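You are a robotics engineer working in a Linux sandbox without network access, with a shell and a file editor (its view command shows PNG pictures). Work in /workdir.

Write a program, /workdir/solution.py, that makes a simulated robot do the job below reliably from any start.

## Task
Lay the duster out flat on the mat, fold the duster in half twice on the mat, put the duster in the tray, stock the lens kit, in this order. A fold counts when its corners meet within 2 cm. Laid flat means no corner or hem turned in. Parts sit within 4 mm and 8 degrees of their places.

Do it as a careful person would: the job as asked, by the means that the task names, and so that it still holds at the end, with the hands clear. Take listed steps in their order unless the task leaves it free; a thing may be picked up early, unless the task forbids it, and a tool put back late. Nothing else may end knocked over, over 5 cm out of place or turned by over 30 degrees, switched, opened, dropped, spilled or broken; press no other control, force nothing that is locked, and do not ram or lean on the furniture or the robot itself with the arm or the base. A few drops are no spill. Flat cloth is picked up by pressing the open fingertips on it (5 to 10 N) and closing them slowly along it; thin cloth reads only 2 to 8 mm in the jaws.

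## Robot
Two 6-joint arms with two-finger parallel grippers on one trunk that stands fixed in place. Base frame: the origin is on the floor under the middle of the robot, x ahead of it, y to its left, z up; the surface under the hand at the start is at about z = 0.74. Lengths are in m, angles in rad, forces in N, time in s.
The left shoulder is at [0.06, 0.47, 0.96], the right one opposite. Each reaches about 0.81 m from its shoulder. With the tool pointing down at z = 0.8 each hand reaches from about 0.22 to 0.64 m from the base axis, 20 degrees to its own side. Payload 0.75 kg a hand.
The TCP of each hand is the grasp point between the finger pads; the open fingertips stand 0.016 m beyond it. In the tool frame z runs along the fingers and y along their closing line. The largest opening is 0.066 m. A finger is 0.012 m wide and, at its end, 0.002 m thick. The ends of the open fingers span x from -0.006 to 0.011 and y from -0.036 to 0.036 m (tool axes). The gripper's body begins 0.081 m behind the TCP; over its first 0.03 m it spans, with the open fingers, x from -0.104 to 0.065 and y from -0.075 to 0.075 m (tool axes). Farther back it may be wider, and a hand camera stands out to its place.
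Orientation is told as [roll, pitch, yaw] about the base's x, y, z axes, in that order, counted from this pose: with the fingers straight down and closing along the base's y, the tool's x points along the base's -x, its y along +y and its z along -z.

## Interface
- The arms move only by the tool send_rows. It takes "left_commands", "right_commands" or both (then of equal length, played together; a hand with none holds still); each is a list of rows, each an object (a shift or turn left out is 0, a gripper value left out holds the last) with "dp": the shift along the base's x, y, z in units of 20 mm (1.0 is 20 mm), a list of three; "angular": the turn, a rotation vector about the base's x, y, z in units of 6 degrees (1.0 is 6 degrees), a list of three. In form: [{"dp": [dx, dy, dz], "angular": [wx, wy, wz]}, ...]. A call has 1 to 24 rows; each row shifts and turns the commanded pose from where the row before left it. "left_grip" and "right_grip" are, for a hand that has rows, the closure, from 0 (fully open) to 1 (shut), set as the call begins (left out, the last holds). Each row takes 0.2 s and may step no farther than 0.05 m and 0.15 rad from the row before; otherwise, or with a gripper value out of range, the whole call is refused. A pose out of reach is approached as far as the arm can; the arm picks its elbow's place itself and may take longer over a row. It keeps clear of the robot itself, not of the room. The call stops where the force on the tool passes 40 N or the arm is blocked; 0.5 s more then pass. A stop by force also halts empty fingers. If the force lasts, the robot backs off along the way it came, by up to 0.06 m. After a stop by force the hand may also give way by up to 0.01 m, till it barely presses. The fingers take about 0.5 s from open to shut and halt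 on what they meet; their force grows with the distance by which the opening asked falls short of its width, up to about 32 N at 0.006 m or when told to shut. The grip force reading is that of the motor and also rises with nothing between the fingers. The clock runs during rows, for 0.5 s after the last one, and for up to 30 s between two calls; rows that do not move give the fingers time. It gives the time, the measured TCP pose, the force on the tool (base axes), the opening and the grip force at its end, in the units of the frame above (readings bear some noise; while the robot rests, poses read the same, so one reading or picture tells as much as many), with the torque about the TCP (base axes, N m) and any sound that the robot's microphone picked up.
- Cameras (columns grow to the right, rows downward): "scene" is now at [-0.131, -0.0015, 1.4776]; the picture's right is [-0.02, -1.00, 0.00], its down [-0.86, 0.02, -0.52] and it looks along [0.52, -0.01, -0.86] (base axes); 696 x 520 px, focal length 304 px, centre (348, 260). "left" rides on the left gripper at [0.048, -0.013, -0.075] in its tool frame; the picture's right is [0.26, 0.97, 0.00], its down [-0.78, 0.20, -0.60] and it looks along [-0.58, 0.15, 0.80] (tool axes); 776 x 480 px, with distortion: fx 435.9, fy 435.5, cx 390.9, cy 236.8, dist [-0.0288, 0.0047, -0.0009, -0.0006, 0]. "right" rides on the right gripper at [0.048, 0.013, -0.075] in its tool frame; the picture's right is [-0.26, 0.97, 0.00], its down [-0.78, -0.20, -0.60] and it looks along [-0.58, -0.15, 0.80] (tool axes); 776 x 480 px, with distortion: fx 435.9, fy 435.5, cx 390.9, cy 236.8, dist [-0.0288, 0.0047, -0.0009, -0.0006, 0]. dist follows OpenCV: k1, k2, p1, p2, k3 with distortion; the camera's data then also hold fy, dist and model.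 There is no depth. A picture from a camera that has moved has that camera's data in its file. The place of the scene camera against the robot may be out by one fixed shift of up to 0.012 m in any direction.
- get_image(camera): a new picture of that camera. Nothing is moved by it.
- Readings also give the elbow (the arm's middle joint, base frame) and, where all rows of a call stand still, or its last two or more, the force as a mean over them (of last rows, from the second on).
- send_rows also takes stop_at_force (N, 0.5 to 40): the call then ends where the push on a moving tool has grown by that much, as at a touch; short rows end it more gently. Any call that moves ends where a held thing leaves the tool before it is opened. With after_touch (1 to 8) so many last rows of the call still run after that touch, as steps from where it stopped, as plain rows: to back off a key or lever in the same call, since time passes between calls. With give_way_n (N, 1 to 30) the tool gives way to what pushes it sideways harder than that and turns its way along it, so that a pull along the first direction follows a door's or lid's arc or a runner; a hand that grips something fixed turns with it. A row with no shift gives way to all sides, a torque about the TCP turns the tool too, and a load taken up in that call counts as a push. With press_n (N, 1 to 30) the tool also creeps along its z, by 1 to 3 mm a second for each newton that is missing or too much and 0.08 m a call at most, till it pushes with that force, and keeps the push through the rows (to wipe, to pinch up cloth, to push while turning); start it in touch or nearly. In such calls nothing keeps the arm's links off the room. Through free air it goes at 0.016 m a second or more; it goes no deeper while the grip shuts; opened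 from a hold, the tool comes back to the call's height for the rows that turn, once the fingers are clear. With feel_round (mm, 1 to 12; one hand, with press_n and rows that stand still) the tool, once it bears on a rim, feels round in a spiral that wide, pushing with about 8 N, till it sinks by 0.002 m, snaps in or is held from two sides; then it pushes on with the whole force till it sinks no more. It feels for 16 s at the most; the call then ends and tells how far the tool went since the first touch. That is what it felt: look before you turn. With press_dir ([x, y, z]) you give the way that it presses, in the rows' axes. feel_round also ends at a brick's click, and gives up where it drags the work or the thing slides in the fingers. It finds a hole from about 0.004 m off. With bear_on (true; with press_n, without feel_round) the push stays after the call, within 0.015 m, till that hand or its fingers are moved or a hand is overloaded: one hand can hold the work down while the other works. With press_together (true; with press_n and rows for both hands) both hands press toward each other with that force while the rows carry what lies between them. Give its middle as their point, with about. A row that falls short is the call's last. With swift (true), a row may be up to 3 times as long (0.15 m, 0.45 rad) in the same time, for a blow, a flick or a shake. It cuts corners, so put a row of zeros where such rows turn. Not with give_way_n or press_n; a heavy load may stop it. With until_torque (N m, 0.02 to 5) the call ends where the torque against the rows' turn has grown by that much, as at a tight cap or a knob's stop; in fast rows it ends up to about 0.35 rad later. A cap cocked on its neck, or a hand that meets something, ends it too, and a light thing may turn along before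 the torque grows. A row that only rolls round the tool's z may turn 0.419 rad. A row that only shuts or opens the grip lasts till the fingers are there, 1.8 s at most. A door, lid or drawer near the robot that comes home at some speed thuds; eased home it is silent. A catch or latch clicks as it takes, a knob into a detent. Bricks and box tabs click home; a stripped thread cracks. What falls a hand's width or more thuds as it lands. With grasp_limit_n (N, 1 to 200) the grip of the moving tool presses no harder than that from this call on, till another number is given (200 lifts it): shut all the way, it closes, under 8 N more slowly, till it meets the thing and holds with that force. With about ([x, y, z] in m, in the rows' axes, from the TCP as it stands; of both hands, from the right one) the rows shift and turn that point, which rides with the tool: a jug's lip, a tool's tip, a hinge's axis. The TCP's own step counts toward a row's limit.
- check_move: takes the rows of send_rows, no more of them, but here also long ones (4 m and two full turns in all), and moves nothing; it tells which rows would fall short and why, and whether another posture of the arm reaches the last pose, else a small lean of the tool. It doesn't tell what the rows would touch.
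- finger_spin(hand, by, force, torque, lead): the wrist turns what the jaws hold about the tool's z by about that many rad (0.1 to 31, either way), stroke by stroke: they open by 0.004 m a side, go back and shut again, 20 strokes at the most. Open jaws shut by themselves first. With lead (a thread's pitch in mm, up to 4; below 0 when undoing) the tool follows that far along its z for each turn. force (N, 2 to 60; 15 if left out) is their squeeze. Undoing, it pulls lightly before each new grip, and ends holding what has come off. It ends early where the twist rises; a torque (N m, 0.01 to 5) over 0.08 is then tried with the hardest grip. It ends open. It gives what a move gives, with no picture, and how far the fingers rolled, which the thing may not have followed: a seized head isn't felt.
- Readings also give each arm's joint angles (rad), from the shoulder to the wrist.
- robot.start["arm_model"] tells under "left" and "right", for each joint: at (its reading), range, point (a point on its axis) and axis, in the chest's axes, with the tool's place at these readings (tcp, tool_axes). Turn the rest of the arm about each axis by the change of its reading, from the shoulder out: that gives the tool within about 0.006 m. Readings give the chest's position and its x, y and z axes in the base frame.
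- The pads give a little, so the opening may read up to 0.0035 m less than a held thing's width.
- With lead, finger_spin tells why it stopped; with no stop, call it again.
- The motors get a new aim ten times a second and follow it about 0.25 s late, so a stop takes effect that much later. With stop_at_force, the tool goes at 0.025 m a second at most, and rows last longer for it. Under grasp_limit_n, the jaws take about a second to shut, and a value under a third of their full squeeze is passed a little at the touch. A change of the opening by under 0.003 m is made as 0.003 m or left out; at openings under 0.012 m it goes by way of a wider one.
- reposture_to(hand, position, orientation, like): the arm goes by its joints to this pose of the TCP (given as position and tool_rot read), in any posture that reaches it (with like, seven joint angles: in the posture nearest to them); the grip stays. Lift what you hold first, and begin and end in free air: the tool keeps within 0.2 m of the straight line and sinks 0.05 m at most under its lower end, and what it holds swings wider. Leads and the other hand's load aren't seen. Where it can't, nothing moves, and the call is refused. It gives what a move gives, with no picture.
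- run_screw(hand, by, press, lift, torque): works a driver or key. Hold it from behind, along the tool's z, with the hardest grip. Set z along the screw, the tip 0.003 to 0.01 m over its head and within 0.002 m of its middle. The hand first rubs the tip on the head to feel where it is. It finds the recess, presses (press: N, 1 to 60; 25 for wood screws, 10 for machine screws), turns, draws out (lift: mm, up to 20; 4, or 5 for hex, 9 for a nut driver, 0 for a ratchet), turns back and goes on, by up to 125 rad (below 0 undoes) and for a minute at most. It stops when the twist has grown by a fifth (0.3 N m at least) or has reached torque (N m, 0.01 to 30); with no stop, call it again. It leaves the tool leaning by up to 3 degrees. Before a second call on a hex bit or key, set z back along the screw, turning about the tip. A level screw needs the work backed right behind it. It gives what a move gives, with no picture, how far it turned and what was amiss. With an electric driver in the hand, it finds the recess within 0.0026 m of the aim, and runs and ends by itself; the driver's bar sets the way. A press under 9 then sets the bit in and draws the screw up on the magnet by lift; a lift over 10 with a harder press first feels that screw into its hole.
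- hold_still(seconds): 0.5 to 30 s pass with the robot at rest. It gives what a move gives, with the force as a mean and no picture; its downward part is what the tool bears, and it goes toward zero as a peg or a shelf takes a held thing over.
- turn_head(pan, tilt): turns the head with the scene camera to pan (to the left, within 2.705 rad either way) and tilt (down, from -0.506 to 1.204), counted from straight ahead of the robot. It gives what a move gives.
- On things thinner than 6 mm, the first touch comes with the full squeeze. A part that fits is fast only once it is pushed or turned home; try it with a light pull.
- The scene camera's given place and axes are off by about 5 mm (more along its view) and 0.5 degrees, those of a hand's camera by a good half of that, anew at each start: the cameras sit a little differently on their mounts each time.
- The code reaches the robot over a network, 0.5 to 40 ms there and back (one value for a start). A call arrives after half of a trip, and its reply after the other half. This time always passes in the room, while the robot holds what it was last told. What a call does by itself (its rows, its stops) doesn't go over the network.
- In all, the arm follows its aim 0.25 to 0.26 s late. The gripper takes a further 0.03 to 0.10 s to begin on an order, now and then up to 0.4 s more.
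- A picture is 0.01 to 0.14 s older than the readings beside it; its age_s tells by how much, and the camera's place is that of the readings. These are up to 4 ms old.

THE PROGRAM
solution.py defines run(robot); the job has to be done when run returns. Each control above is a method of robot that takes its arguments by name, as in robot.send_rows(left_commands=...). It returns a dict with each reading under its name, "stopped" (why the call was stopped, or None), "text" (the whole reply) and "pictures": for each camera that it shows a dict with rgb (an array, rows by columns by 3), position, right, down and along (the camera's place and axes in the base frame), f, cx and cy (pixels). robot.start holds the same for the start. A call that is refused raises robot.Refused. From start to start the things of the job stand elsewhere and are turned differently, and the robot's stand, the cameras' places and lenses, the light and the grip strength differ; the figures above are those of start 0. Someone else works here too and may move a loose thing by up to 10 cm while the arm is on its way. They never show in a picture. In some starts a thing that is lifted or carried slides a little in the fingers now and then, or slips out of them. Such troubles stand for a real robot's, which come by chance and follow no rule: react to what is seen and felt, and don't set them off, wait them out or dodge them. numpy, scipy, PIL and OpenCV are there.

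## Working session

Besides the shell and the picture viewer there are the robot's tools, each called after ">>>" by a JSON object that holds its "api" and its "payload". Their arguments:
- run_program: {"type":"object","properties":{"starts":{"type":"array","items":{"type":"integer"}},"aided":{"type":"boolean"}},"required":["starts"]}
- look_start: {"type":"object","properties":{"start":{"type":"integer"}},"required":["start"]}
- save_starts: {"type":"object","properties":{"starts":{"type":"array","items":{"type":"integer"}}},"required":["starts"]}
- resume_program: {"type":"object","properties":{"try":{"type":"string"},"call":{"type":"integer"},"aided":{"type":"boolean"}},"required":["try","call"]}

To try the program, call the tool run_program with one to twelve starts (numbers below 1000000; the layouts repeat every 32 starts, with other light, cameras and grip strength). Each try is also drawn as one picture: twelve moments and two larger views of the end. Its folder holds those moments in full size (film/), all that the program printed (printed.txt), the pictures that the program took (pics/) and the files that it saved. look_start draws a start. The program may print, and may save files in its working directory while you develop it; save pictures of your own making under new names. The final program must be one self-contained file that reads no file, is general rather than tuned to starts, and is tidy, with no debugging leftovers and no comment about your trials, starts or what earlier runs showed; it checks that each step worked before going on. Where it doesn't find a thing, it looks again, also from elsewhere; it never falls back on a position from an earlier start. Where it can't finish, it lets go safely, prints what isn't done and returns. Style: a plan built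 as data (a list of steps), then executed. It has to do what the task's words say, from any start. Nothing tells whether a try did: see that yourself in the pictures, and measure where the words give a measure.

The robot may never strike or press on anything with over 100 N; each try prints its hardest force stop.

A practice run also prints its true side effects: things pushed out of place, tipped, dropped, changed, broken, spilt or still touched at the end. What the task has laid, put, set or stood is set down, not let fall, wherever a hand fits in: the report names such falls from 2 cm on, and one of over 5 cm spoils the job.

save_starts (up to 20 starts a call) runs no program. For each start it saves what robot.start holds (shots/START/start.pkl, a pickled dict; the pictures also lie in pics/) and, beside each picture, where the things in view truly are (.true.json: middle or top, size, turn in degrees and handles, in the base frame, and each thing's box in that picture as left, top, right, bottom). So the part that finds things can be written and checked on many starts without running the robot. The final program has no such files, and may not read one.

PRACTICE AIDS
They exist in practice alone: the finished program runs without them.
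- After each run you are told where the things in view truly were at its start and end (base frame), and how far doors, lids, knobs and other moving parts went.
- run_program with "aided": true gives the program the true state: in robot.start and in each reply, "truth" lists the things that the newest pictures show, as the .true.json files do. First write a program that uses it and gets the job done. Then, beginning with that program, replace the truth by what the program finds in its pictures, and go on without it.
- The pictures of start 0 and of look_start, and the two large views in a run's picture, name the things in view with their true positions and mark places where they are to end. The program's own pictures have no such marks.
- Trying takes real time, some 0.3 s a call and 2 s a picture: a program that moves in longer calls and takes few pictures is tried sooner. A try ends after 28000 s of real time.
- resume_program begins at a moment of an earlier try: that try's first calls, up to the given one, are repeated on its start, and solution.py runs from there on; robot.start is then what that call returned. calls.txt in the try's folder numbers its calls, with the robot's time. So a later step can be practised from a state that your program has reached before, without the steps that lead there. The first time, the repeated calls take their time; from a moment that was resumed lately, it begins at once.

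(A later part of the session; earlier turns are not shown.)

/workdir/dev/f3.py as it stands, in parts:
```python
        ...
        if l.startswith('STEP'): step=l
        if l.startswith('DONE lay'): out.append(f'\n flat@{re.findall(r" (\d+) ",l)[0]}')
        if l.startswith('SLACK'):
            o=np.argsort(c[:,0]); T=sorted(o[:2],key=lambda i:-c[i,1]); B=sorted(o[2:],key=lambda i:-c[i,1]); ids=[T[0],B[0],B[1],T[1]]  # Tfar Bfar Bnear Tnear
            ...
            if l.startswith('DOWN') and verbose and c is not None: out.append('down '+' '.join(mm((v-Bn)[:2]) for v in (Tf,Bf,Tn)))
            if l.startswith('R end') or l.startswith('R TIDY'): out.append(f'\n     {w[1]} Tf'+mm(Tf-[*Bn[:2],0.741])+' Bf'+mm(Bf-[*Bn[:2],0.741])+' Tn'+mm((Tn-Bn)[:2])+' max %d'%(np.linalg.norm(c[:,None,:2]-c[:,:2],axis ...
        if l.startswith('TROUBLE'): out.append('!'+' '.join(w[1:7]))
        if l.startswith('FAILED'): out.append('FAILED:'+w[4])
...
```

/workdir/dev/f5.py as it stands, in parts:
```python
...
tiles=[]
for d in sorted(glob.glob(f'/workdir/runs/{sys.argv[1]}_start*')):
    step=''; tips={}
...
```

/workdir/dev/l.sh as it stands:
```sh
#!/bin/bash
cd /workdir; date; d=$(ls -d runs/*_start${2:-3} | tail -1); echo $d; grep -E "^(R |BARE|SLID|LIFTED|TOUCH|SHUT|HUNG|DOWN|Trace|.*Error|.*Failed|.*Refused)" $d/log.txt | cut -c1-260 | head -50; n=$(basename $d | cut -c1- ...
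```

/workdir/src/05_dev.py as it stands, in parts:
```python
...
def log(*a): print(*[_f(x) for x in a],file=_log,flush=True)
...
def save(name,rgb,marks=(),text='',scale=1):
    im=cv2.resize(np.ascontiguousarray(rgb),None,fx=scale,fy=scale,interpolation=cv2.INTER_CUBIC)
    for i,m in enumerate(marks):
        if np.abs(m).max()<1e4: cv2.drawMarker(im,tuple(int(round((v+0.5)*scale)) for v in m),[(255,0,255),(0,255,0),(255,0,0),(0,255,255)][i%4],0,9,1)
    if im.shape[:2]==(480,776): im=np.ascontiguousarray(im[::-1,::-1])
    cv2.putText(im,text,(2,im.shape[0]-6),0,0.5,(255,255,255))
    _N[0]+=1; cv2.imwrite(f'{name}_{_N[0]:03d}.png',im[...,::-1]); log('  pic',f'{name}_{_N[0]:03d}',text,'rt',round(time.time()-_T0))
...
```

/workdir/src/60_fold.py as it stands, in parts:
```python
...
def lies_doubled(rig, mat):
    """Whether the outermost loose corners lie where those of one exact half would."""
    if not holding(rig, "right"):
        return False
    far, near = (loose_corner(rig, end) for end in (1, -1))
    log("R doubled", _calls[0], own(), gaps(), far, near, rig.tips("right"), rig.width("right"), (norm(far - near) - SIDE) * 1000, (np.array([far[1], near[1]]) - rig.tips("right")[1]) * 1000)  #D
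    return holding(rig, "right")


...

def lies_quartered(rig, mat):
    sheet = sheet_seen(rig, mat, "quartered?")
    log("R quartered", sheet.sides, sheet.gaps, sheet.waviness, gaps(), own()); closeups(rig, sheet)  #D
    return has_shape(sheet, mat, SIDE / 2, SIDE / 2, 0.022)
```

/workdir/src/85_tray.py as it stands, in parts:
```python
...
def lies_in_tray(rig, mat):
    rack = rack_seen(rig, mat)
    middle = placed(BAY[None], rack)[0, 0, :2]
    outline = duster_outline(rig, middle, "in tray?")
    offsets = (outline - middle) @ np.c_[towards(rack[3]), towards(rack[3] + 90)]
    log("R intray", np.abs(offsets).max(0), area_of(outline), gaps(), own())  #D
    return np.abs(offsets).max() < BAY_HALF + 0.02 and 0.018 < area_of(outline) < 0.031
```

```bash
cd /workdir; cat > dev/f4.py <<'E'
import sys,glob,re,ast,numpy as np
def lists(l):
    for m in re.finditer(r'\[\[[-\d\., \[\]e]+?\]\]',l):
        c=np.array(ast.literal_eval(m.group(0)))
        if c.shape==(4,3): return c
def mm(v): return '('+','.join(str(int(round(x*1000))) for x in v)+')'
for d in sorted(glob.glob(f'/workdir/runs/{sys.argv[1]}_start*')):
    if len(sys.argv)>2 and d.split('start')[1] not in sys.argv[2:]: continue
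    out=['==',d.split('start')[1]]; ids=None
    for l in open(d+'/log.txt'):
        w=l.split(); c=lists(l) if '[[' in l and l.startswith('R ') else None
        if l.startswith('CAL '): out.append(l[4:l.find(']')+1])
        if l.startswith('DONE lay'): out.append(f'\n flat@{re.findall(r" (\d+) ",l)[0]}')
        if l.startswith('R flat'):
            o=np.argsort(c[:,0]); T=sorted(o[:2],key=lambda i:-c[i,1]); B=sorted(o[2:],key=lambda i:-c[i,1]); ids=[T[0],B[0],B[1],T[1]]
        if c is not None and ids: Tf,Bf,Bn,Tn=c[ids]
        if l.startswith('R doubled'):
            t=re.findall(r'\] ([\d\.]+) ([-\d\.]+) (\[[^\]]*\])$',l.strip())
            out.append('F1 '+mm((Tf-Bf)[:2])+mm((Tn-Bn)[:2])+f' seen{t[0] if t else ""}'.replace("'",""))
        if l.startswith('R shut'): out.append(f'w{float(w[3])*1000:.1f}/{float(w[4])*1000:.1f}')
        if l.startswith(('R end','R quartered','R taken','R intray')) and c is not None:
            o=[*Bf[:2],0.741]
            out.append(f'\n     {w[1]} Tf'+mm(Tf-o)+' Tn'+mm(Tn-o)+' Bn'+mm(Bn-o)+' max %d'%(np.linalg.norm(c[:,None,:2]-c[:,:2],axis=2).max()*1000)+(' '+l[12:l.find('[[')][:90] if w[1]=='quartered' else ' '+w[2] if w[1]=='taken' else ' '+l[9:32] if w[1]=='intray' else ''))
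        if l.startswith('TROUBLE'): out.append('!'+' '.join(w[1:9]))
        if l.startswith('FAILED'): out.append('FAILED:'+w[4])
    print(*out)
E
python3 dev/f4.py 125
```

```text
== 40 [0.5226, 0.2395]Traceback (most recent call last):
  File "/workdir/dev/f4.py", line 11, in <module>
    w=l.split(); c=lists(l) if '[[' in l and l.startswith('R ') else None
                   ~~~~~^^^
  File "/workdir/dev/f4.py", line 4, in lists
    c=np.array(ast.literal_eval(m.group(0)))
               ~~~~~~~~~~~~~~~~^^^^^^^^^^^^
    return _convert(node_or_string)
    return _convert_signed_num(node)
    return _convert_num(node)
    _raise_malformed_node(node)
    ~~~~~~~~~~~~~~~~~~~~~^^^^^^
    raise ValueError(msg + f': {node!r}')
ValueError: malformed node or string on line 1: <ast.Subscript object at 0x7f9ff9434350>
```

```bash
cd /workdir; sed -i 's|r.\\\[\\\[\[-\\d\\., \\\[\\\]e\]+?\\\]\\\].,l)|XX|' dev/f4.py; python3 - <<'E'
p='/workdir/dev/f4.py'; s=open(p).read().split('\n')
s[2]=r"    for m in re.finditer(r'\[(\[[-\d\.e]+, [-\d\.e]+, [-\d\.e]+\](, )?){4}\]',l):"
open(p,'w').write('\n'.join(s))
E
python3 dev/f4.py 125
```

```text
== 40 [0.5226, 0.2395]
== 41 [0.5135, 0.0909] 
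 flat@157 F1 (3,0)(5,6) seen(0.0019, -4.5873, [129.478, 134.185]) w2.0/1.9 
     end Tf(-6,4,9) Tn(-5,5,23) Bn(-18,4,34) max 18 
     quartered Tf(-5,4,3) Tn(1,6,4) Bn(-14,9,5) max 16 [0.162, 0.154, 0.157, 0.164] [0.005, 0.01, 0.005, 0.004] 0.0061  
     taken Tf(-4,3,1) Tn(2,4,2) Bn(-14,6,4) max 16 0.0025 
     intray Tf(-1,-5,8) Tn(2,6,12) Bn(0,-12,13) max 18 [0.11, 0.098] 0.0278 [[
== 52 [0.465, 0.189] 
 flat@240 F1 (2,-5)(6,-5) seen(0.0019, -1.6198, [143.698, 133.658]) w1.9/1.9 
     end Tf(-2,-2,2) Tn(3,-2,10) Bn(-7,5,9) max 12 
     quartered Tf(-3,-2,2) Tn(2,0,6) Bn(-11,8,4) max 15 [0.162, 0.162, 0.157, 0.164] [0.007, 0.01, 0.004, 0.005] 0.0063  
     taken Tf(-3,-3,1) Tn(1,0,2) Bn(-8,4,2) max 9 0.0027 
     intray Tf(3,-2,5) Tn(0,3,7) Bn(-4,-4,6) max 8 [0.113, 0.092] 0.0269 [
== 54 [0.471, 0.19] 
 flat@154 F1 (-1,2)(-1,-2) seen(0.002, -1.1572, [140.246, 141.742]) w2.2/2.0 
     end Tf(-1,3,2) Tn(2,8,3) Bn(2,7,16) max 8 
     quartered Tf(-1,3,1) Tn(2,9,2) Bn(4,8,3) max 9 [0.158, 0.161, 0.161, 0.152] [0.005, 0.012, 0.003, 0.005] 0.0088  
     taken Tf(-1,1,1) Tn(4,4,1) Bn(6,2,4) max 7 0.0022 
     intray Tf(0,-1,5) Tn(-6,7,6) Bn(-2,9,14) max 10 [0.111, 0.091] 0.027 [[
== 55 [0.4631, 0.1455] 
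 flat@121 F1 (-5,0)(-1,-1) seen(0.002, -2.27, [146.307, 135.129]) w2.0/1.8 
     end Tf(-11,2,6) Tn(-6,-1,4) Bn(-11,-4,19) max 11 
     quartered Tf(-11,2,3) Tn(-9,1,3) Bn(-15,-2,6) max 15 [0.153, 0.153, 0.158, 0.139] [0.004, 0.005, 0.004, 0.003] 0.0031  
     taken Tf(-9,2,3) Tn(-3,-3,1) Bn(-5,-6,3) max 9 0.0023 
     intray Tf(-1,-9,6) Tn(4,-10,7) Bn(4,-13,9) max 13 [0.104, 0.087] 0.0248 [
== 56 [0.5171, 0.0846] 
 flat@411 F1 (0,-2)(-1,-11) seen(0.0018, -6.7887, [124.676, 145.791]) w1.6/1.8 !483 the duster's edge is not where it FAILED:again
== 57 [0.4673, 0.0946] 
 flat@160 F1 (11,0)(12,31) seen(0.0023, -2.497, [134.376, 154.929]) w1.7/2.0 
     end Tf(-1,8,13) Tn(5,-4,13) Bn(-132,-153,19) max 207 
     quartered Tf(-1,10,10) Tn(4,1,13) Bn(-133,-153,19) max 209 [0.178, 0.167, 0.166, 0.145] [0.002, 0.009, 0.008, 0.006] 0.0056  
     taken Tf(-1,9,10) Tn(10,-5,5) Bn(-138,-145,17) max 206 0.005 
     intray Tf(-7,-2,12) Tn(11,11,10) Bn(170,-133,17) max 220 [0.109, 0.106] 0.0289 [
== 58 [0.4583, 0.187] 
 flat@119 F1 (-11,6)(-13,3) seen(0.0019, 8.9787, [138.405, 134.256]) w1.9/1.9 
     end Tf(-20,12,12) Tn(10,-5,5) Bn(-19,3,18) max 34 
     quartered Tf(-21,15,8) Tn(13,-9,4) Bn(-17,1,5) max 41 [0.161, 0.168, 0.159, 0.174] [0.025, 0.008, 0.007, 0.008] 0.0171  FAILED:again
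== 59 [0.4655, 0.1898] 
 flat@142 F1 (-1,2)(-1,-5) seen(0.0018, -2.5045, [133.966, 139.61]) w1.9/1.8 
     end Tf(-19,13,1) Tn(17,-4,2) Bn(-2,0,13) max 39 
     quartered Tf(-19,14,1) Tn(12,-2,3) Bn(-1,1,4) max 34 [0.154, 0.168, 0.16, 0.15] [0.015, 0.008, 0.006, 0.001] 0.0118  
     taken Tf(-18,9,1) Tn(16,-11,4) Bn(2,-4,4) max 39 0.0024 
     intray Tf(-8,-19,4) Tn(11,26,8) Bn(2,7,6) max 48 [0.107, 0.097] 0.0278 [
== 60 [0.4611, 0.1921] 
 flat@241 F1 (-5,2)(-4,-5) seen(0.002, -6.2574, [138.601, 139.766]) w2.0/2.0 
     end Tf(-5,2,1) Tn(19,-9,25) Bn(11,3,14) max 26 
     quartered Tf(-5,3,1) Tn(22,-3,20) Bn(10,5,8) max 27 [0.157, 0.173, 0.16, 0.165] [0.003, 0.008, 0.005, 0.004] 0.008  
     taken Tf(-5,1,1) Tn(25,-2,15) Bn(11,3,7) max 30 0.0031 
     intray Tf(0,-3,5) Tn(0,29,17) Bn(-4,14,11) max 31 [0.103, 0.099] 0.0293 [
== 61 [0.4641, 0.0865] 
 flat@434 F1 (2,-4)(6,-1) seen(0.0019, -4.3646, [125.315, 134.965])
== 63 [0.5191, 0.0876] 
 flat@136 F1 (2,-1)(3,-3) seen(0.0018, -4.3249, [133.295, 135.526]) w1.8/1.8 
     end Tf(1,1,1) Tn(-2,4,1) Bn(-5,5,4) max 7 
     quartered Tf(1,0,1) Tn(-2,4,1) Bn(-3,6,2) max 7 [0.163, 0.166, 0.16, 0.145] [0.004, 0.012, 0.004, 0.003] 0.0083  
     taken Tf(1,-1,1) Tn(-2,3,1) Bn(-1,4,2) max 5 0.0025 
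     intray Tf(2,0,5) Tn(-3,-4,4) Bn(-3,8,5) max 11 [0.107, 0.098] 0.0297 [
```

```bash
cd /workdir; cat > dev/f5.py <<'E'
import sys,glob,re,ast,numpy as np
def lists(l):
    for m in re.finditer(r'\[(\[[-\d\.e]+, [-\d\.e]+, [-\d\.e]+\](, )?){4}\]',l):
        return np.array(ast.literal_eval(m.group(0)))
def mm(v): return '('+','.join(str(int(round(x*1000))) for x in v)+')'
for d in sorted(glob.glob(f'/workdir/runs/{sys.argv[1]}_start*')):
    if len(sys.argv)>2 and d.split('start')[1] not in sys.argv[2:]: continue
    out=['==',d.split('start')[1]]; ids=None
    for l in open(d+'/log.txt'):
        w=l.split(); c=lists(l) if '[[' in l and l.startswith('R ') else None
        if l.startswith('R flat'):
            o=np.argsort(c[:,0]); T=sorted(o[:2],key=lambda i:-c[i,1]); B=sorted(o[2:],key=lambda i:-c[i,1]); ids=[T[0],B[0],B[1],T[1]]
        if c is not None and ids:
            Tf,Bf,Bn,Tn=c[ids]
            if w[1] in ('doubled','at','shut','far','over','down','end'): out.append(f'\n  {w[1]:8}{w[2]} far'+mm(Tf-Bf)+' near'+mm(Tn-Bn)+' Bn'+mm(Bn)+' Bf'+mm(Bf))
    print(*out)
E
python3 dev/f5.py 125 58 59 60 63 54 55 57; ls runs/125_start59/c_*
```

```text
== 54 
  down    195 far(-1,3,7) near(0,-3,1) Bn(273,229,741) Bf(588,229,741) 
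  doubled 206 far(-1,2,7) near(-1,-2,1) Bn(273,228,741) Bf(587,228,741) 
  at      222 far(-1,2,7) near(1,3,6) Bn(273,223,748) Bf(586,227,741) 
  shut    225 far(-2,1,7) near(3,4,7) Bn(278,217,752) Bf(586,228,741) 
  far     229 far(-2,2,8) near(11,3,11) Bn(300,221,886) Bf(460,235,741) 
  over    233 far(-1,2,7) near(16,-3,9) Bn(397,240,836) Bf(460,235,741) 
  down    239 far(-1,2,7) near(28,4,-10) Bn(422,233,786) Bf(460,235,741) 
  end     242 far(-1,3,2) near(0,1,-13) Bn(462,242,757) Bf(460,235,741)
== 55 
  down    162 far(-4,0,10) near(-1,0,8) Bn(278,220,741) Bf(593,227,741) 
  doubled 173 far(-5,0,10) near(-1,-1,8) Bn(278,220,741) Bf(593,227,741) 
  at      185 far(-5,0,10) near(5,8,7) Bn(280,216,753) Bf(593,227,741) 
  shut    188 far(-5,0,10) near(13,17,-3) Bn(295,220,759) Bf(593,227,741) 
  far     192 far(-10,1,9) near(8,7,9) Bn(322,212,886) Bf(472,232,741) 
  over    196 far(-11,1,9) near(8,4,10) Bn(422,225,833) Bf(473,232,741) 
  down    202 far(-10,1,7) near(21,6,1) Bn(433,224,776) Bf(473,232,741) 
  end     205 far(-11,2,6) near(5,3,-15) Bn(462,228,760) Bf(473,232,741)
== 57 
  down    199 far(12,-1,14) near(12,31,0) Bn(275,209,741) Bf(588,225,741) 
  doubled 210 far(11,0,13) near(12,31,0) Bn(275,209,741) Bf(588,225,741) 
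  at      222 far(11,-1,14) near(-12,69,5) Bn(301,163,747) Bf(588,225,741) 
  shut    225 far(11,-1,14) near(-12,71,8) Bn(306,155,742) Bf(588,225,741) 
  far     229 far(-1,9,12) near(32,178,108) Bn(299,61,768) Bf(484,216,741) 
  over    233 far(-1,8,12) near(111,156,67) Bn(336,63,757) Bf(484,216,741) 
  down    239 far(-1,6,15) near(121,150,1) Bn(355,62,761) Bf(484,216,741) 
  end     242 far(-1,8,13) near(137,149,-6) Bn(352,63,760) Bf(484,216,741)
== 58 
  down    156 far(-9,6,11) near(-11,2,7) Bn(288,230,741) Bf(602,235,746) 
  doubled 167 far(-11,6,10) near(-13,3,7) Bn(287,229,741) Bf(600,233,746) 
  at      182 far(-11,6,10) near(-12,5,7) Bn(286,228,745) Bf(599,231,746) 
  shut    185 far(-11,6,10) near(-7,16,7) Bn(288,221,747) Bf(599,231,746) 
  far     189 far(-19,9,9) near(21,6,24) Bn(323,227,868) Bf(499,225,746) 
  over    193 far(-19,10,10) near(29,-6,17) Bn(444,229,814) Bf(499,225,746) 
  down    199 far(-20,12,7) near(54,6,-5) Bn(444,209,773) Bf(500,225,746) 
  end     202 far(-20,12,10) near(29,-8,-13) Bn(481,228,759) Bf(500,225,743)
== 59 
  down    183 far(0,3,2) near(2,-9,1) Bn(278,232,741) Bf(595,225,741) 
  doubled 194 far(-1,2,2) near(-1,-5,1) Bn(276,231,741) Bf(592,221,741) 
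  at      209 far(0,2,2) near(3,-3,12) Bn(276,227,750) Bf(591,220,741) 
  shut    212 far(-7,5,1) near(8,21,17) Bn(281,218,753) Bf(591,220,741) 
  far     216 far(-20,13,1) near(16,2,27) Bn(301,218,883) Bf(477,232,741) 
  over    220 far(-20,13,1) near(26,-9,27) Bn(409,229,833) Bf(477,232,741) 
  down    226 far(-20,13,1) near(37,16,6) Bn(421,206,792) Bf(477,232,741) 
  end     229 far(-19,13,1) near(19,-4,-11) Bn(474,232,754) Bf(476,232,741)
== 60 
  down    280 far(-6,5,0) near(-3,-5,-1) Bn(284,227,742) Bf(597,226,745) 
  doubled 291 far(-5,2,0) near(-4,-5,-1) Bn(285,227,742) Bf(596,226,744) 
  at      307 far(-5,2,0) near(5,-5,3) Bn(283,211,744) Bf(596,224,744) 
  shut    310 far(-5,3,-1) near(3,7,12) Bn(294,205,741) Bf(589,226,744) 
  far     314 far(-5,2,0) near(3,2,33) Bn(312,208,868) Bf(460,235,744) 
  over    318 far(-5,2,0) near(14,3,36) Bn(386,224,822) Bf(460,235,744) 
  down    324 far(-4,2,0) near(18,6,21) Bn(406,217,772) Bf(460,235,743) 
  end     327 far(-5,2,1) near(8,-12,11) Bn(471,238,755) Bf(460,235,741)
== 63 
  down    177 far(2,0,5) near(7,-5,10) Bn(320,227,742) Bf(634,231,741) 
  doubled 188 far(2,-1,4) near(3,-3,10) Bn(319,227,742) Bf(629,227,741) 
  at      199 far(2,0,4) near(3,2,2) Bn(321,226,752) Bf(628,225,741) 
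  shut    202 far(2,0,4) near(5,10,2) Bn(324,223,752) Bf(627,226,741) 
  far     206 far(0,1,4) near(11,0,7) Bn(343,230,887) Bf(494,239,741) 
  over    210 far(0,0,5) near(17,-7,1) Bn(443,245,839) Bf(494,239,741) 
  down    216 far(1,0,3) near(11,-6,-4) Bn(472,243,771) Bf(494,239,741) 
  end     219 far(1,1,1) near(3,-1,-3) Bn(489,244,745) Bf(494,239,741)
runs/125_start59/c_036.png
runs/125_start59/c_038.png
runs/125_start59/c_040.png
runs/125_start59/c_042.png
runs/125_start59/c_043.png
runs/125_start59/c_046.png
runs/125_start59/c_047.png
runs/125_start59/c_048.png
runs/125_start59/c_049.png
runs/125_start59/c_052.png
runs/125_start59/c_053.png
```

```bash
cd /workdir; cat > dev/g.py <<'E'
import sys,glob,re
from PIL import Image, ImageDraw
# g.py run starts(comma) tags(comma) width [crop l,t,r,b]: one row per start, pictures chosen by their log text
run,starts,tags,w=sys.argv[1],sys.argv[2].split(','),sys.argv[3].split(','),int(sys.argv[4])
crop=[int(x) for x in sys.argv[5].split(',')] if len(sys.argv)>5 and sys.argv[5]!='-' else None
per=int(sys.argv[6]) if len(sys.argv)>6 else 1
rows=[]
for s in starts:
    d=glob.glob(f'/workdir/runs/{run}_start{s}')[0]; row=[]
    for l in open(d+'/log.txt'):
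        m=re.match(r'  pic (\w+) (.*) rt',l)
        if m and any(re.match(t,m.group(1)[0]+':'+m.group(2)) for t in tags):
            im=Image.open(f'{d}/{m.group(1)}.png').convert('RGB')
            if crop and im.size==(776,480): im=im.crop(crop)
            im=im.resize((w,int(im.size[1]*w/im.size[0])),Image.LANCZOS); ImageDraw.Draw(im).text((3,2),f'{s} {m.group(1)} {m.group(2)[:30]}',fill=(255,0,255)); row.append(im)
    if row: rows.append(row)
rows=[sum(rows[i:i+per],[]) for i in range(0,len(rows),per)]
hs=[max(i.size[1] for i in r) for r in rows]
W=Image.new('RGB',(w*max(map(len,rows)),sum(hs)))
for y,r in enumerate(rows):
    for x,im in enumerate(r): W.paste(im,(x*w,sum(hs[:y])))
W.save('/workdir/pics/a.png'); print(W.size)
E
python3 dev/g.py 125 54,63,58,59,60,57 "c:loose -1,c:at,c:shut,c:far" 480
```

```text
(2400, 1776)
```

View /workdir/pics/a.png

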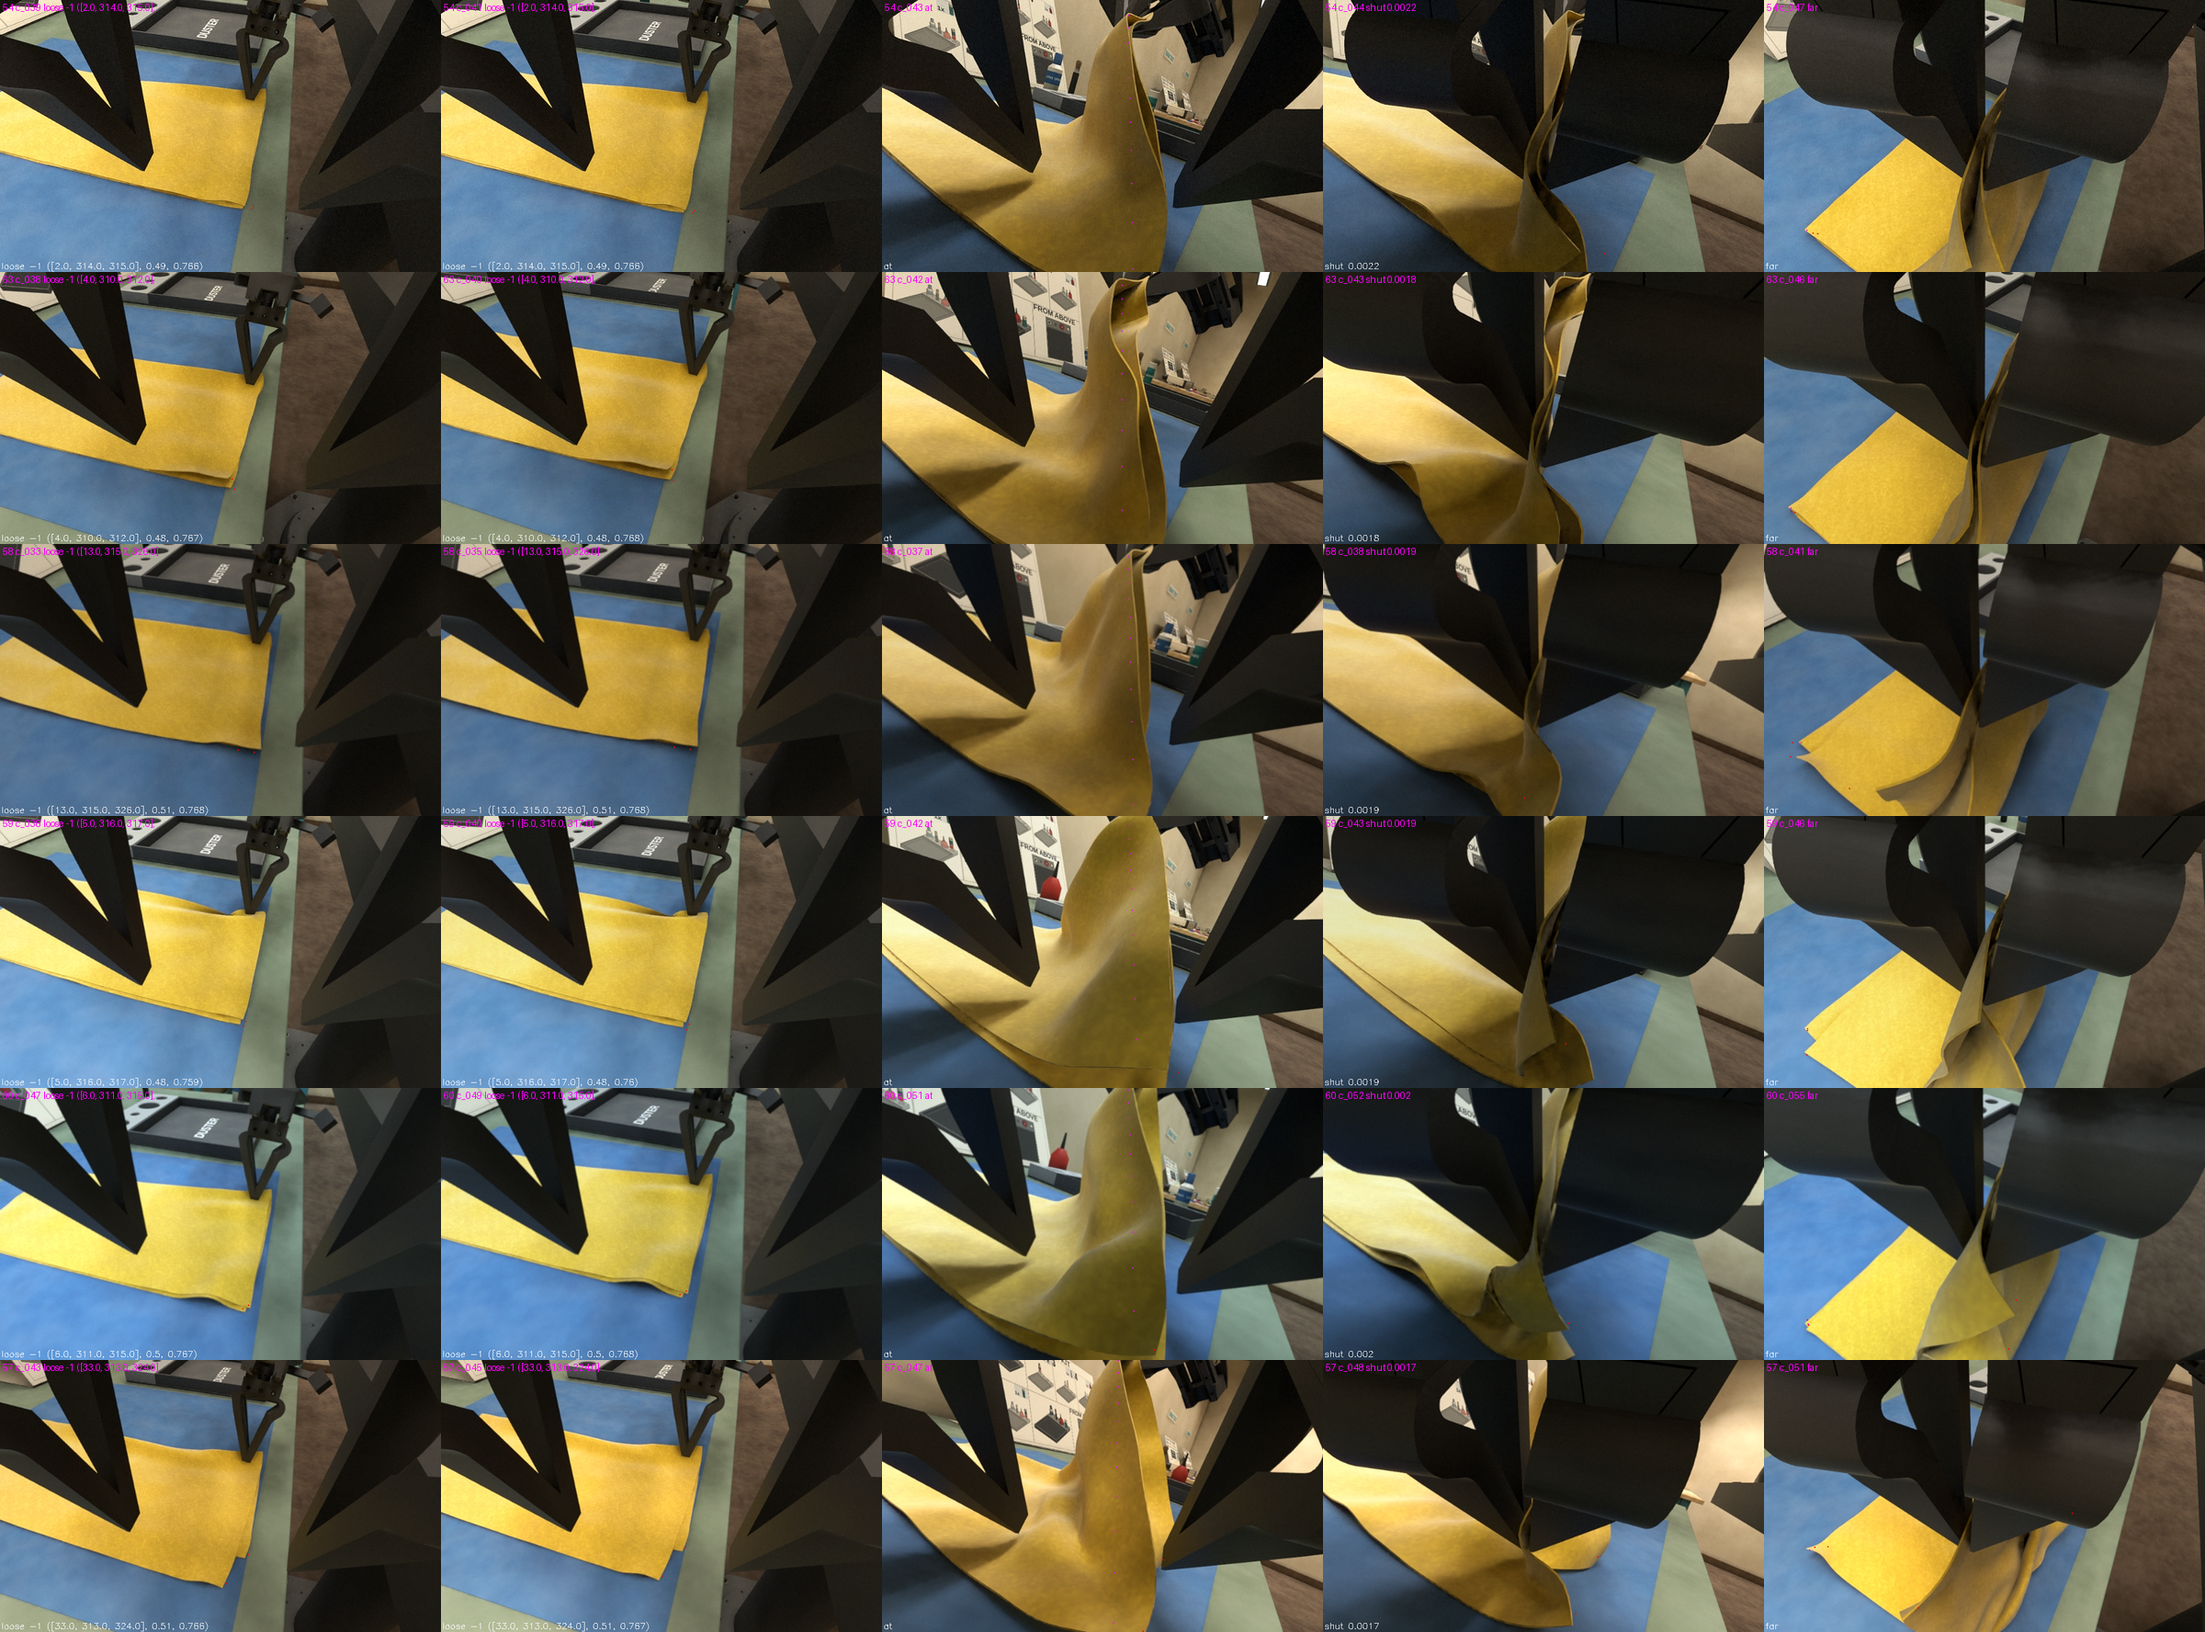

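```bash
cd /workdir; for s in 55 63 52 40 58; do echo $s $(grep -B1 "  pic" runs/125_start$s/log.txt | awk '/^  >/{c=$2} /^  pic/{print c":"$NF}' | awk 'NR%10==0' | tr '\n' ' '); done; grep -h "R doubled" runs/125_start*/log.txt | sed 's/\[\[.*\]\] \[\[.*\]\] *//' | cut -c1-250; python3 dev/g.py 125 41,52,54,55,63,57,58,59,60 "c:-90,c:-125" 460 150,100,610,420 2
```

```text
55 62:208 85:392 148:441 190:611 224:695
63 53:181 95:303 145:425 191:570 214:668 261:815
52 56:179 110:376 153:519 215:749 249:835 304:984 338:1088
40 61:230 101:427 194:570 242:761 276:943 346:1198 401:1427 456:1633
58 60:211 94:402 144:446 187:606 227:688 268:1001 308:1197 345:1347 387:1515 426:1649 468:1844
R doubled 208 [[0.626, 0.221, 0.742], [0.313, 0.218, 0.741], [0.318, 0.224, 0.742], [0.629, 0.221, 0.75]] [[8.0, 313.0, 316.0], 0.5, 0.771] [0.628, 0.222] [0.316, 0.227] [0.327, 0.092, 0.757] 0.0019 -4.5873 [129.478, 134.185]
R doubled 293 [[0.593, 0.23, 0.742], [0.591, 0.235, 0.741], [0.277, 0.227, 0.747], [0.283, 0.222, 0.756]] [[8.0, 314.0, 316.0], 0.51, 0.769] [0.593, 0.234] [0.278, 0.224] [0.301, 0.09, 0.757] 0.0019 -1.6198 [143.698, 133.658]
R doubled 206 [[0.587, 0.228, 0.741], [0.273, 0.228, 0.741], [0.272, 0.226, 0.742], [0.586, 0.23, 0.748]] [[2.0, 314.0, 315.0], 0.49, 0.766] [0.595, 0.229] [0.28, 0.23] [0.301, 0.089, 0.754] 0.002 -1.1572 [140.246, 141.742]
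R doubled 173 [[0.593, 0.227, 0.741], [0.588, 0.227, 0.751], [0.277, 0.219, 0.749], [0.278, 0.22, 0.741]] [[5.0, 315.0, 316.0], 0.5, 0.766] [0.593, 0.235] [0.28, 0.224] [0.301, 0.088, 0.754] 0.002 -2.27 [146.307, 135.129]
R doubled 461 [[0.618, 0.227, 0.748], [0.309, 0.238, 0.757], [0.31, 0.249, 0.744], [0.618, 0.229, 0.741]] [[11.0, 309.0, 309.0], 0.5, 0.758] [0.622, 0.224] [0.314, 0.245] [0.319, 0.099, 0.756] 0.0018 -6.7887 [124.676, 145.791]
R doubled 210 [[0.588, 0.225, 0.741], [0.275, 0.209, 0.741], [0.287, 0.24, 0.741], [0.599, 0.225, 0.754]] [[33.0, 313.0, 324.0], 0.51, 0.766] [0.602, 0.224] [0.289, 0.245] [0.301, 0.09, 0.754] 0.0023 -2.497 [134.376, 154.929]
R doubled 167 [[0.6, 0.233, 0.746], [0.589, 0.239, 0.756], [0.274, 0.232, 0.748], [0.287, 0.229, 0.741]] [[13.0, 315.0, 326.0], 0.51, 0.768] [0.594, 0.229] [0.269, 0.225] [0.298, 0.09, 0.756] 0.0019 8.9787 [138.405, 134.256]
R doubled 194 [[0.592, 0.221, 0.741], [0.276, 0.231, 0.741], [0.275, 0.226, 0.742], [0.591, 0.223, 0.743]] [[5.0, 316.0, 317.0], 0.48, 0.759] [0.593, 0.225] [0.28, 0.231] [0.298, 0.091, 0.754] 0.0018 -2.5045 [133.966, 139.61]
R doubled 291 [[0.596, 0.226, 0.744], [0.285, 0.227, 0.742], [0.281, 0.222, 0.741], [0.591, 0.228, 0.744]] [[6.0, 311.0, 315.0], 0.5, 0.767] [0.594, 0.228] [0.284, 0.229] [0.3, 0.09, 0.754] 0.002 -6.2574 [138.601, 139.766]
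R doubled 488 [[0.586, 0.221, 0.752], [0.584, 0.225, 0.746], [0.272, 0.232, 0.741], [0.278, 0.231, 0.743]] [[6.0, 312.0, 314.0], 0.5, 0.763] [0.583, 0.22] [0.272, 0.23] [0.284, 0.095, 0.753] 0.0019 -4.3646 [125.315, 134.965]
R doubled 188 [[0.629, 0.227, 0.741], [0.631, 0.226, 0.745], [0.322, 0.224, 0.752], [0.319, 0.227, 0.742]] [[4.0, 310.0, 312.0], 0.48, 0.767] [0.633, 0.225] [0.322, 0.227] [0.333, 0.092, 0.756] 0.0018 -4.3249 [133.295, 135.526]
(1840, 1600)
```

View /workdir/pics/a.png

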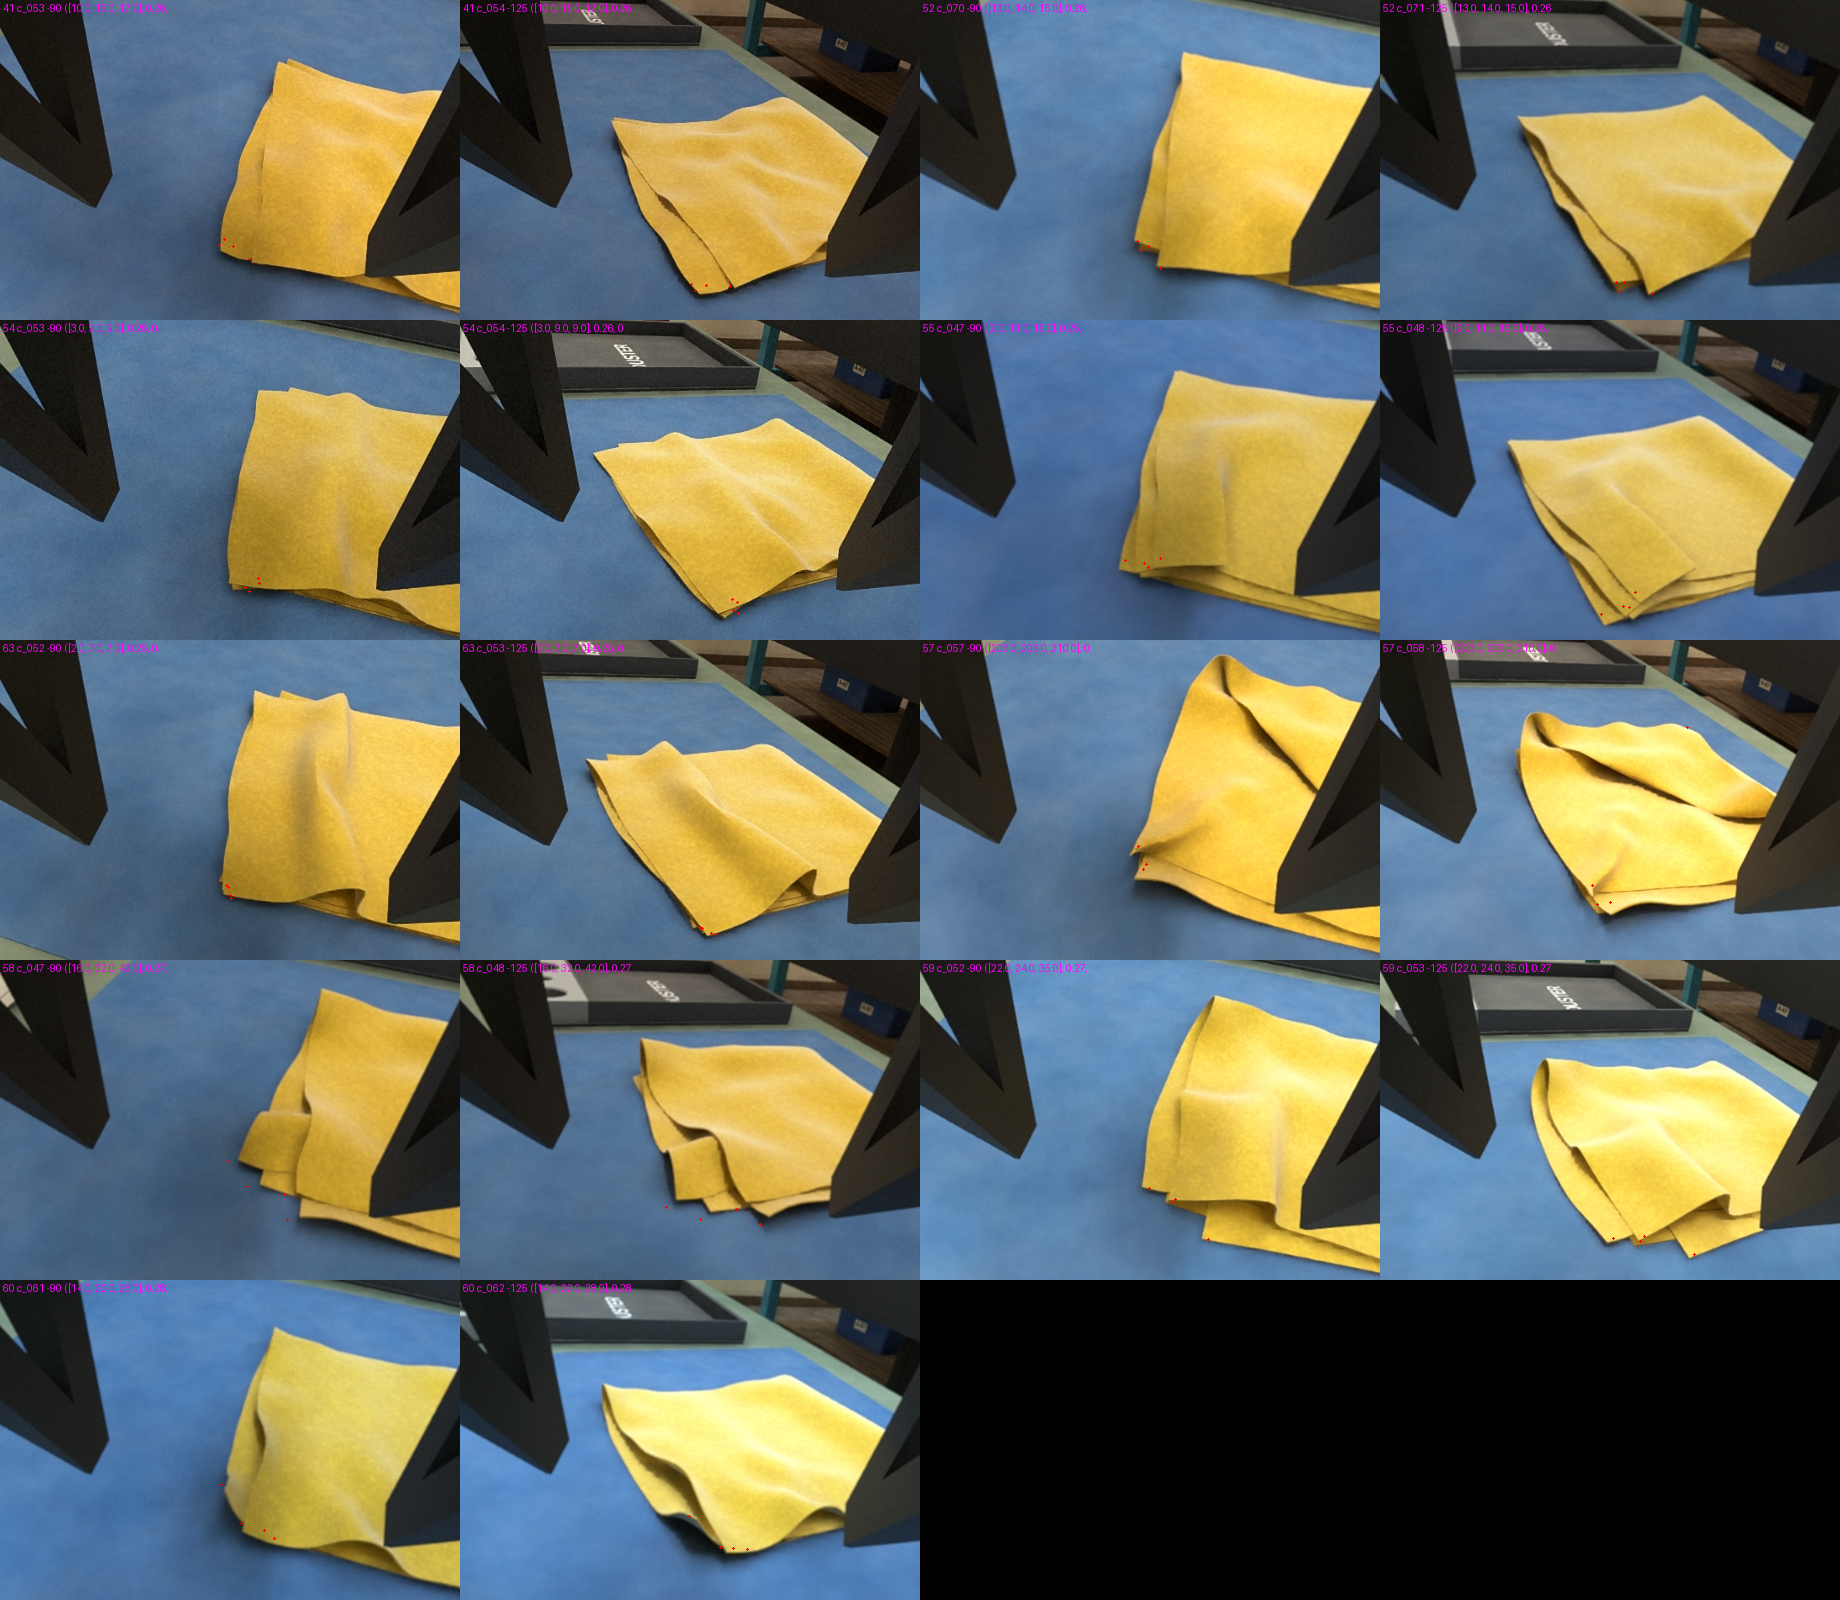

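```bash
cd /workdir; python3 dev/g.py 125 41,52,55,56,58,59,60,63 "c:at,c:shut" 500 170,0,776,480 2; grep -h "^R at" runs/125_start{41,52,54,55,56,58,59,60,63}/log.txt | cut -c1-100; grep -B14 "^R at" runs/125_start59/log.txt | cut -c1-150
```

```text
(2000, 1584)
R at 219 [0.351, 0.188, 0.762] [0.352, 0.187, 0.761] [0.392, 0.142, 0.831] [[0.625, 0.219, 0.742], [
R at 305 [0.317, 0.186, 0.761] [0.316, 0.186, 0.761] [0.357, 0.14, 0.833] [[0.592, 0.229, 0.742], [0
R at 222 [0.317, 0.191, 0.761] [0.317, 0.192, 0.761] [0.361, 0.138, 0.833] [[0.586, 0.227, 0.741], [
R at 185 [0.318, 0.186, 0.762] [0.317, 0.186, 0.761] [0.358, 0.138, 0.831] [[0.593, 0.227, 0.741], [
R at 473 [0.351, 0.206, 0.763] [0.351, 0.207, 0.761] [0.397, 0.153, 0.838] [[0.618, 0.226, 0.748], [
R at 182 [0.306, 0.187, 0.76] [0.306, 0.186, 0.761] [0.348, 0.138, 0.831] [[0.599, 0.231, 0.746], [0
R at 209 [0.318, 0.191, 0.761] [0.317, 0.192, 0.761] [0.36, 0.143, 0.835] [[0.591, 0.22, 0.741], [0.
R at 307 [0.32, 0.189, 0.761] [0.321, 0.191, 0.761] [0.365, 0.14, 0.834] [[0.596, 0.224, 0.744], [0.
R at 199 [0.358, 0.189, 0.763] [0.359, 0.189, 0.761] [0.4, 0.142, 0.832] [[0.628, 0.225, 0.741], [0.
  pic c_040 loose -1 ([5.0, 316.0, 317.0], 0.48, 0.76) rt 590
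  pic p_041 (1, 4) rt 590
CORNER [0.287, 0.231] [0.28, 0.23] [4.0, -0.6]
  > 199 247.6 r [0.354, 0.133, 0.851] [-30, 2, 44] F[-2.3, -4.1, 0.3] w0.0018/32.9  
  > 200 248.3 r [0.358, 0.132, 0.846] [-31, 2, 45] F[-3.2, -3.6, 0.4] w0.0018/32.4  
  > 201 250.3 l [0.305, 0.24, 0.818] [-68, 9, -42] F[1.0, -0.7, -0.4] w0.0598/0.1  
  > 202 251.3 l [0.308, 0.232, 0.795] [-67, 9, -42] F[-2.6, 1.7, 1.3] w0.0598/0.1  
  > 203 252.0 l [0.308, 0.226, 0.796] [-68, 9, -42] F[-0.9, 0.6, -0.7] w0.0598/0.0  
  > 204 252.8 l [0.31, 0.224, 0.797] [-68, 9, -42] F[0.9, 0.1, -2.1] w0.0598/0.0  
  > 205 253.6 l [0.311, 0.224, 0.8] [-69, 9, -42] F[0.8, -1.2, -1.5] w0.0598/0.0  
  > 206 254.6 l [0.316, 0.208, 0.777] [-67, 10, -42] F[-0.4, 1.3, 2.0] w0.0598/0.0  
  > 207 255.3 l [0.316, 0.201, 0.774] [-68, 9, -42] F[-1.8, 0.9, 1.8] w0.0598/0.1  
  > 208 256.0 l [0.316, 0.202, 0.773] [-68, 9, -42] F[-0.1, 1.6, 0.3] w0.0598/0.1  
  pic c_042 at rt 626
R at 209 [0.318, 0.191, 0.761] [0.317, 0.192, 0.761] [0.36, 0.143, 0.835] [[0.591, 0.22, 0.741], [0.276, 0.227, 0.75], [0.279, 0.224, 0.762], [0.591, 
```

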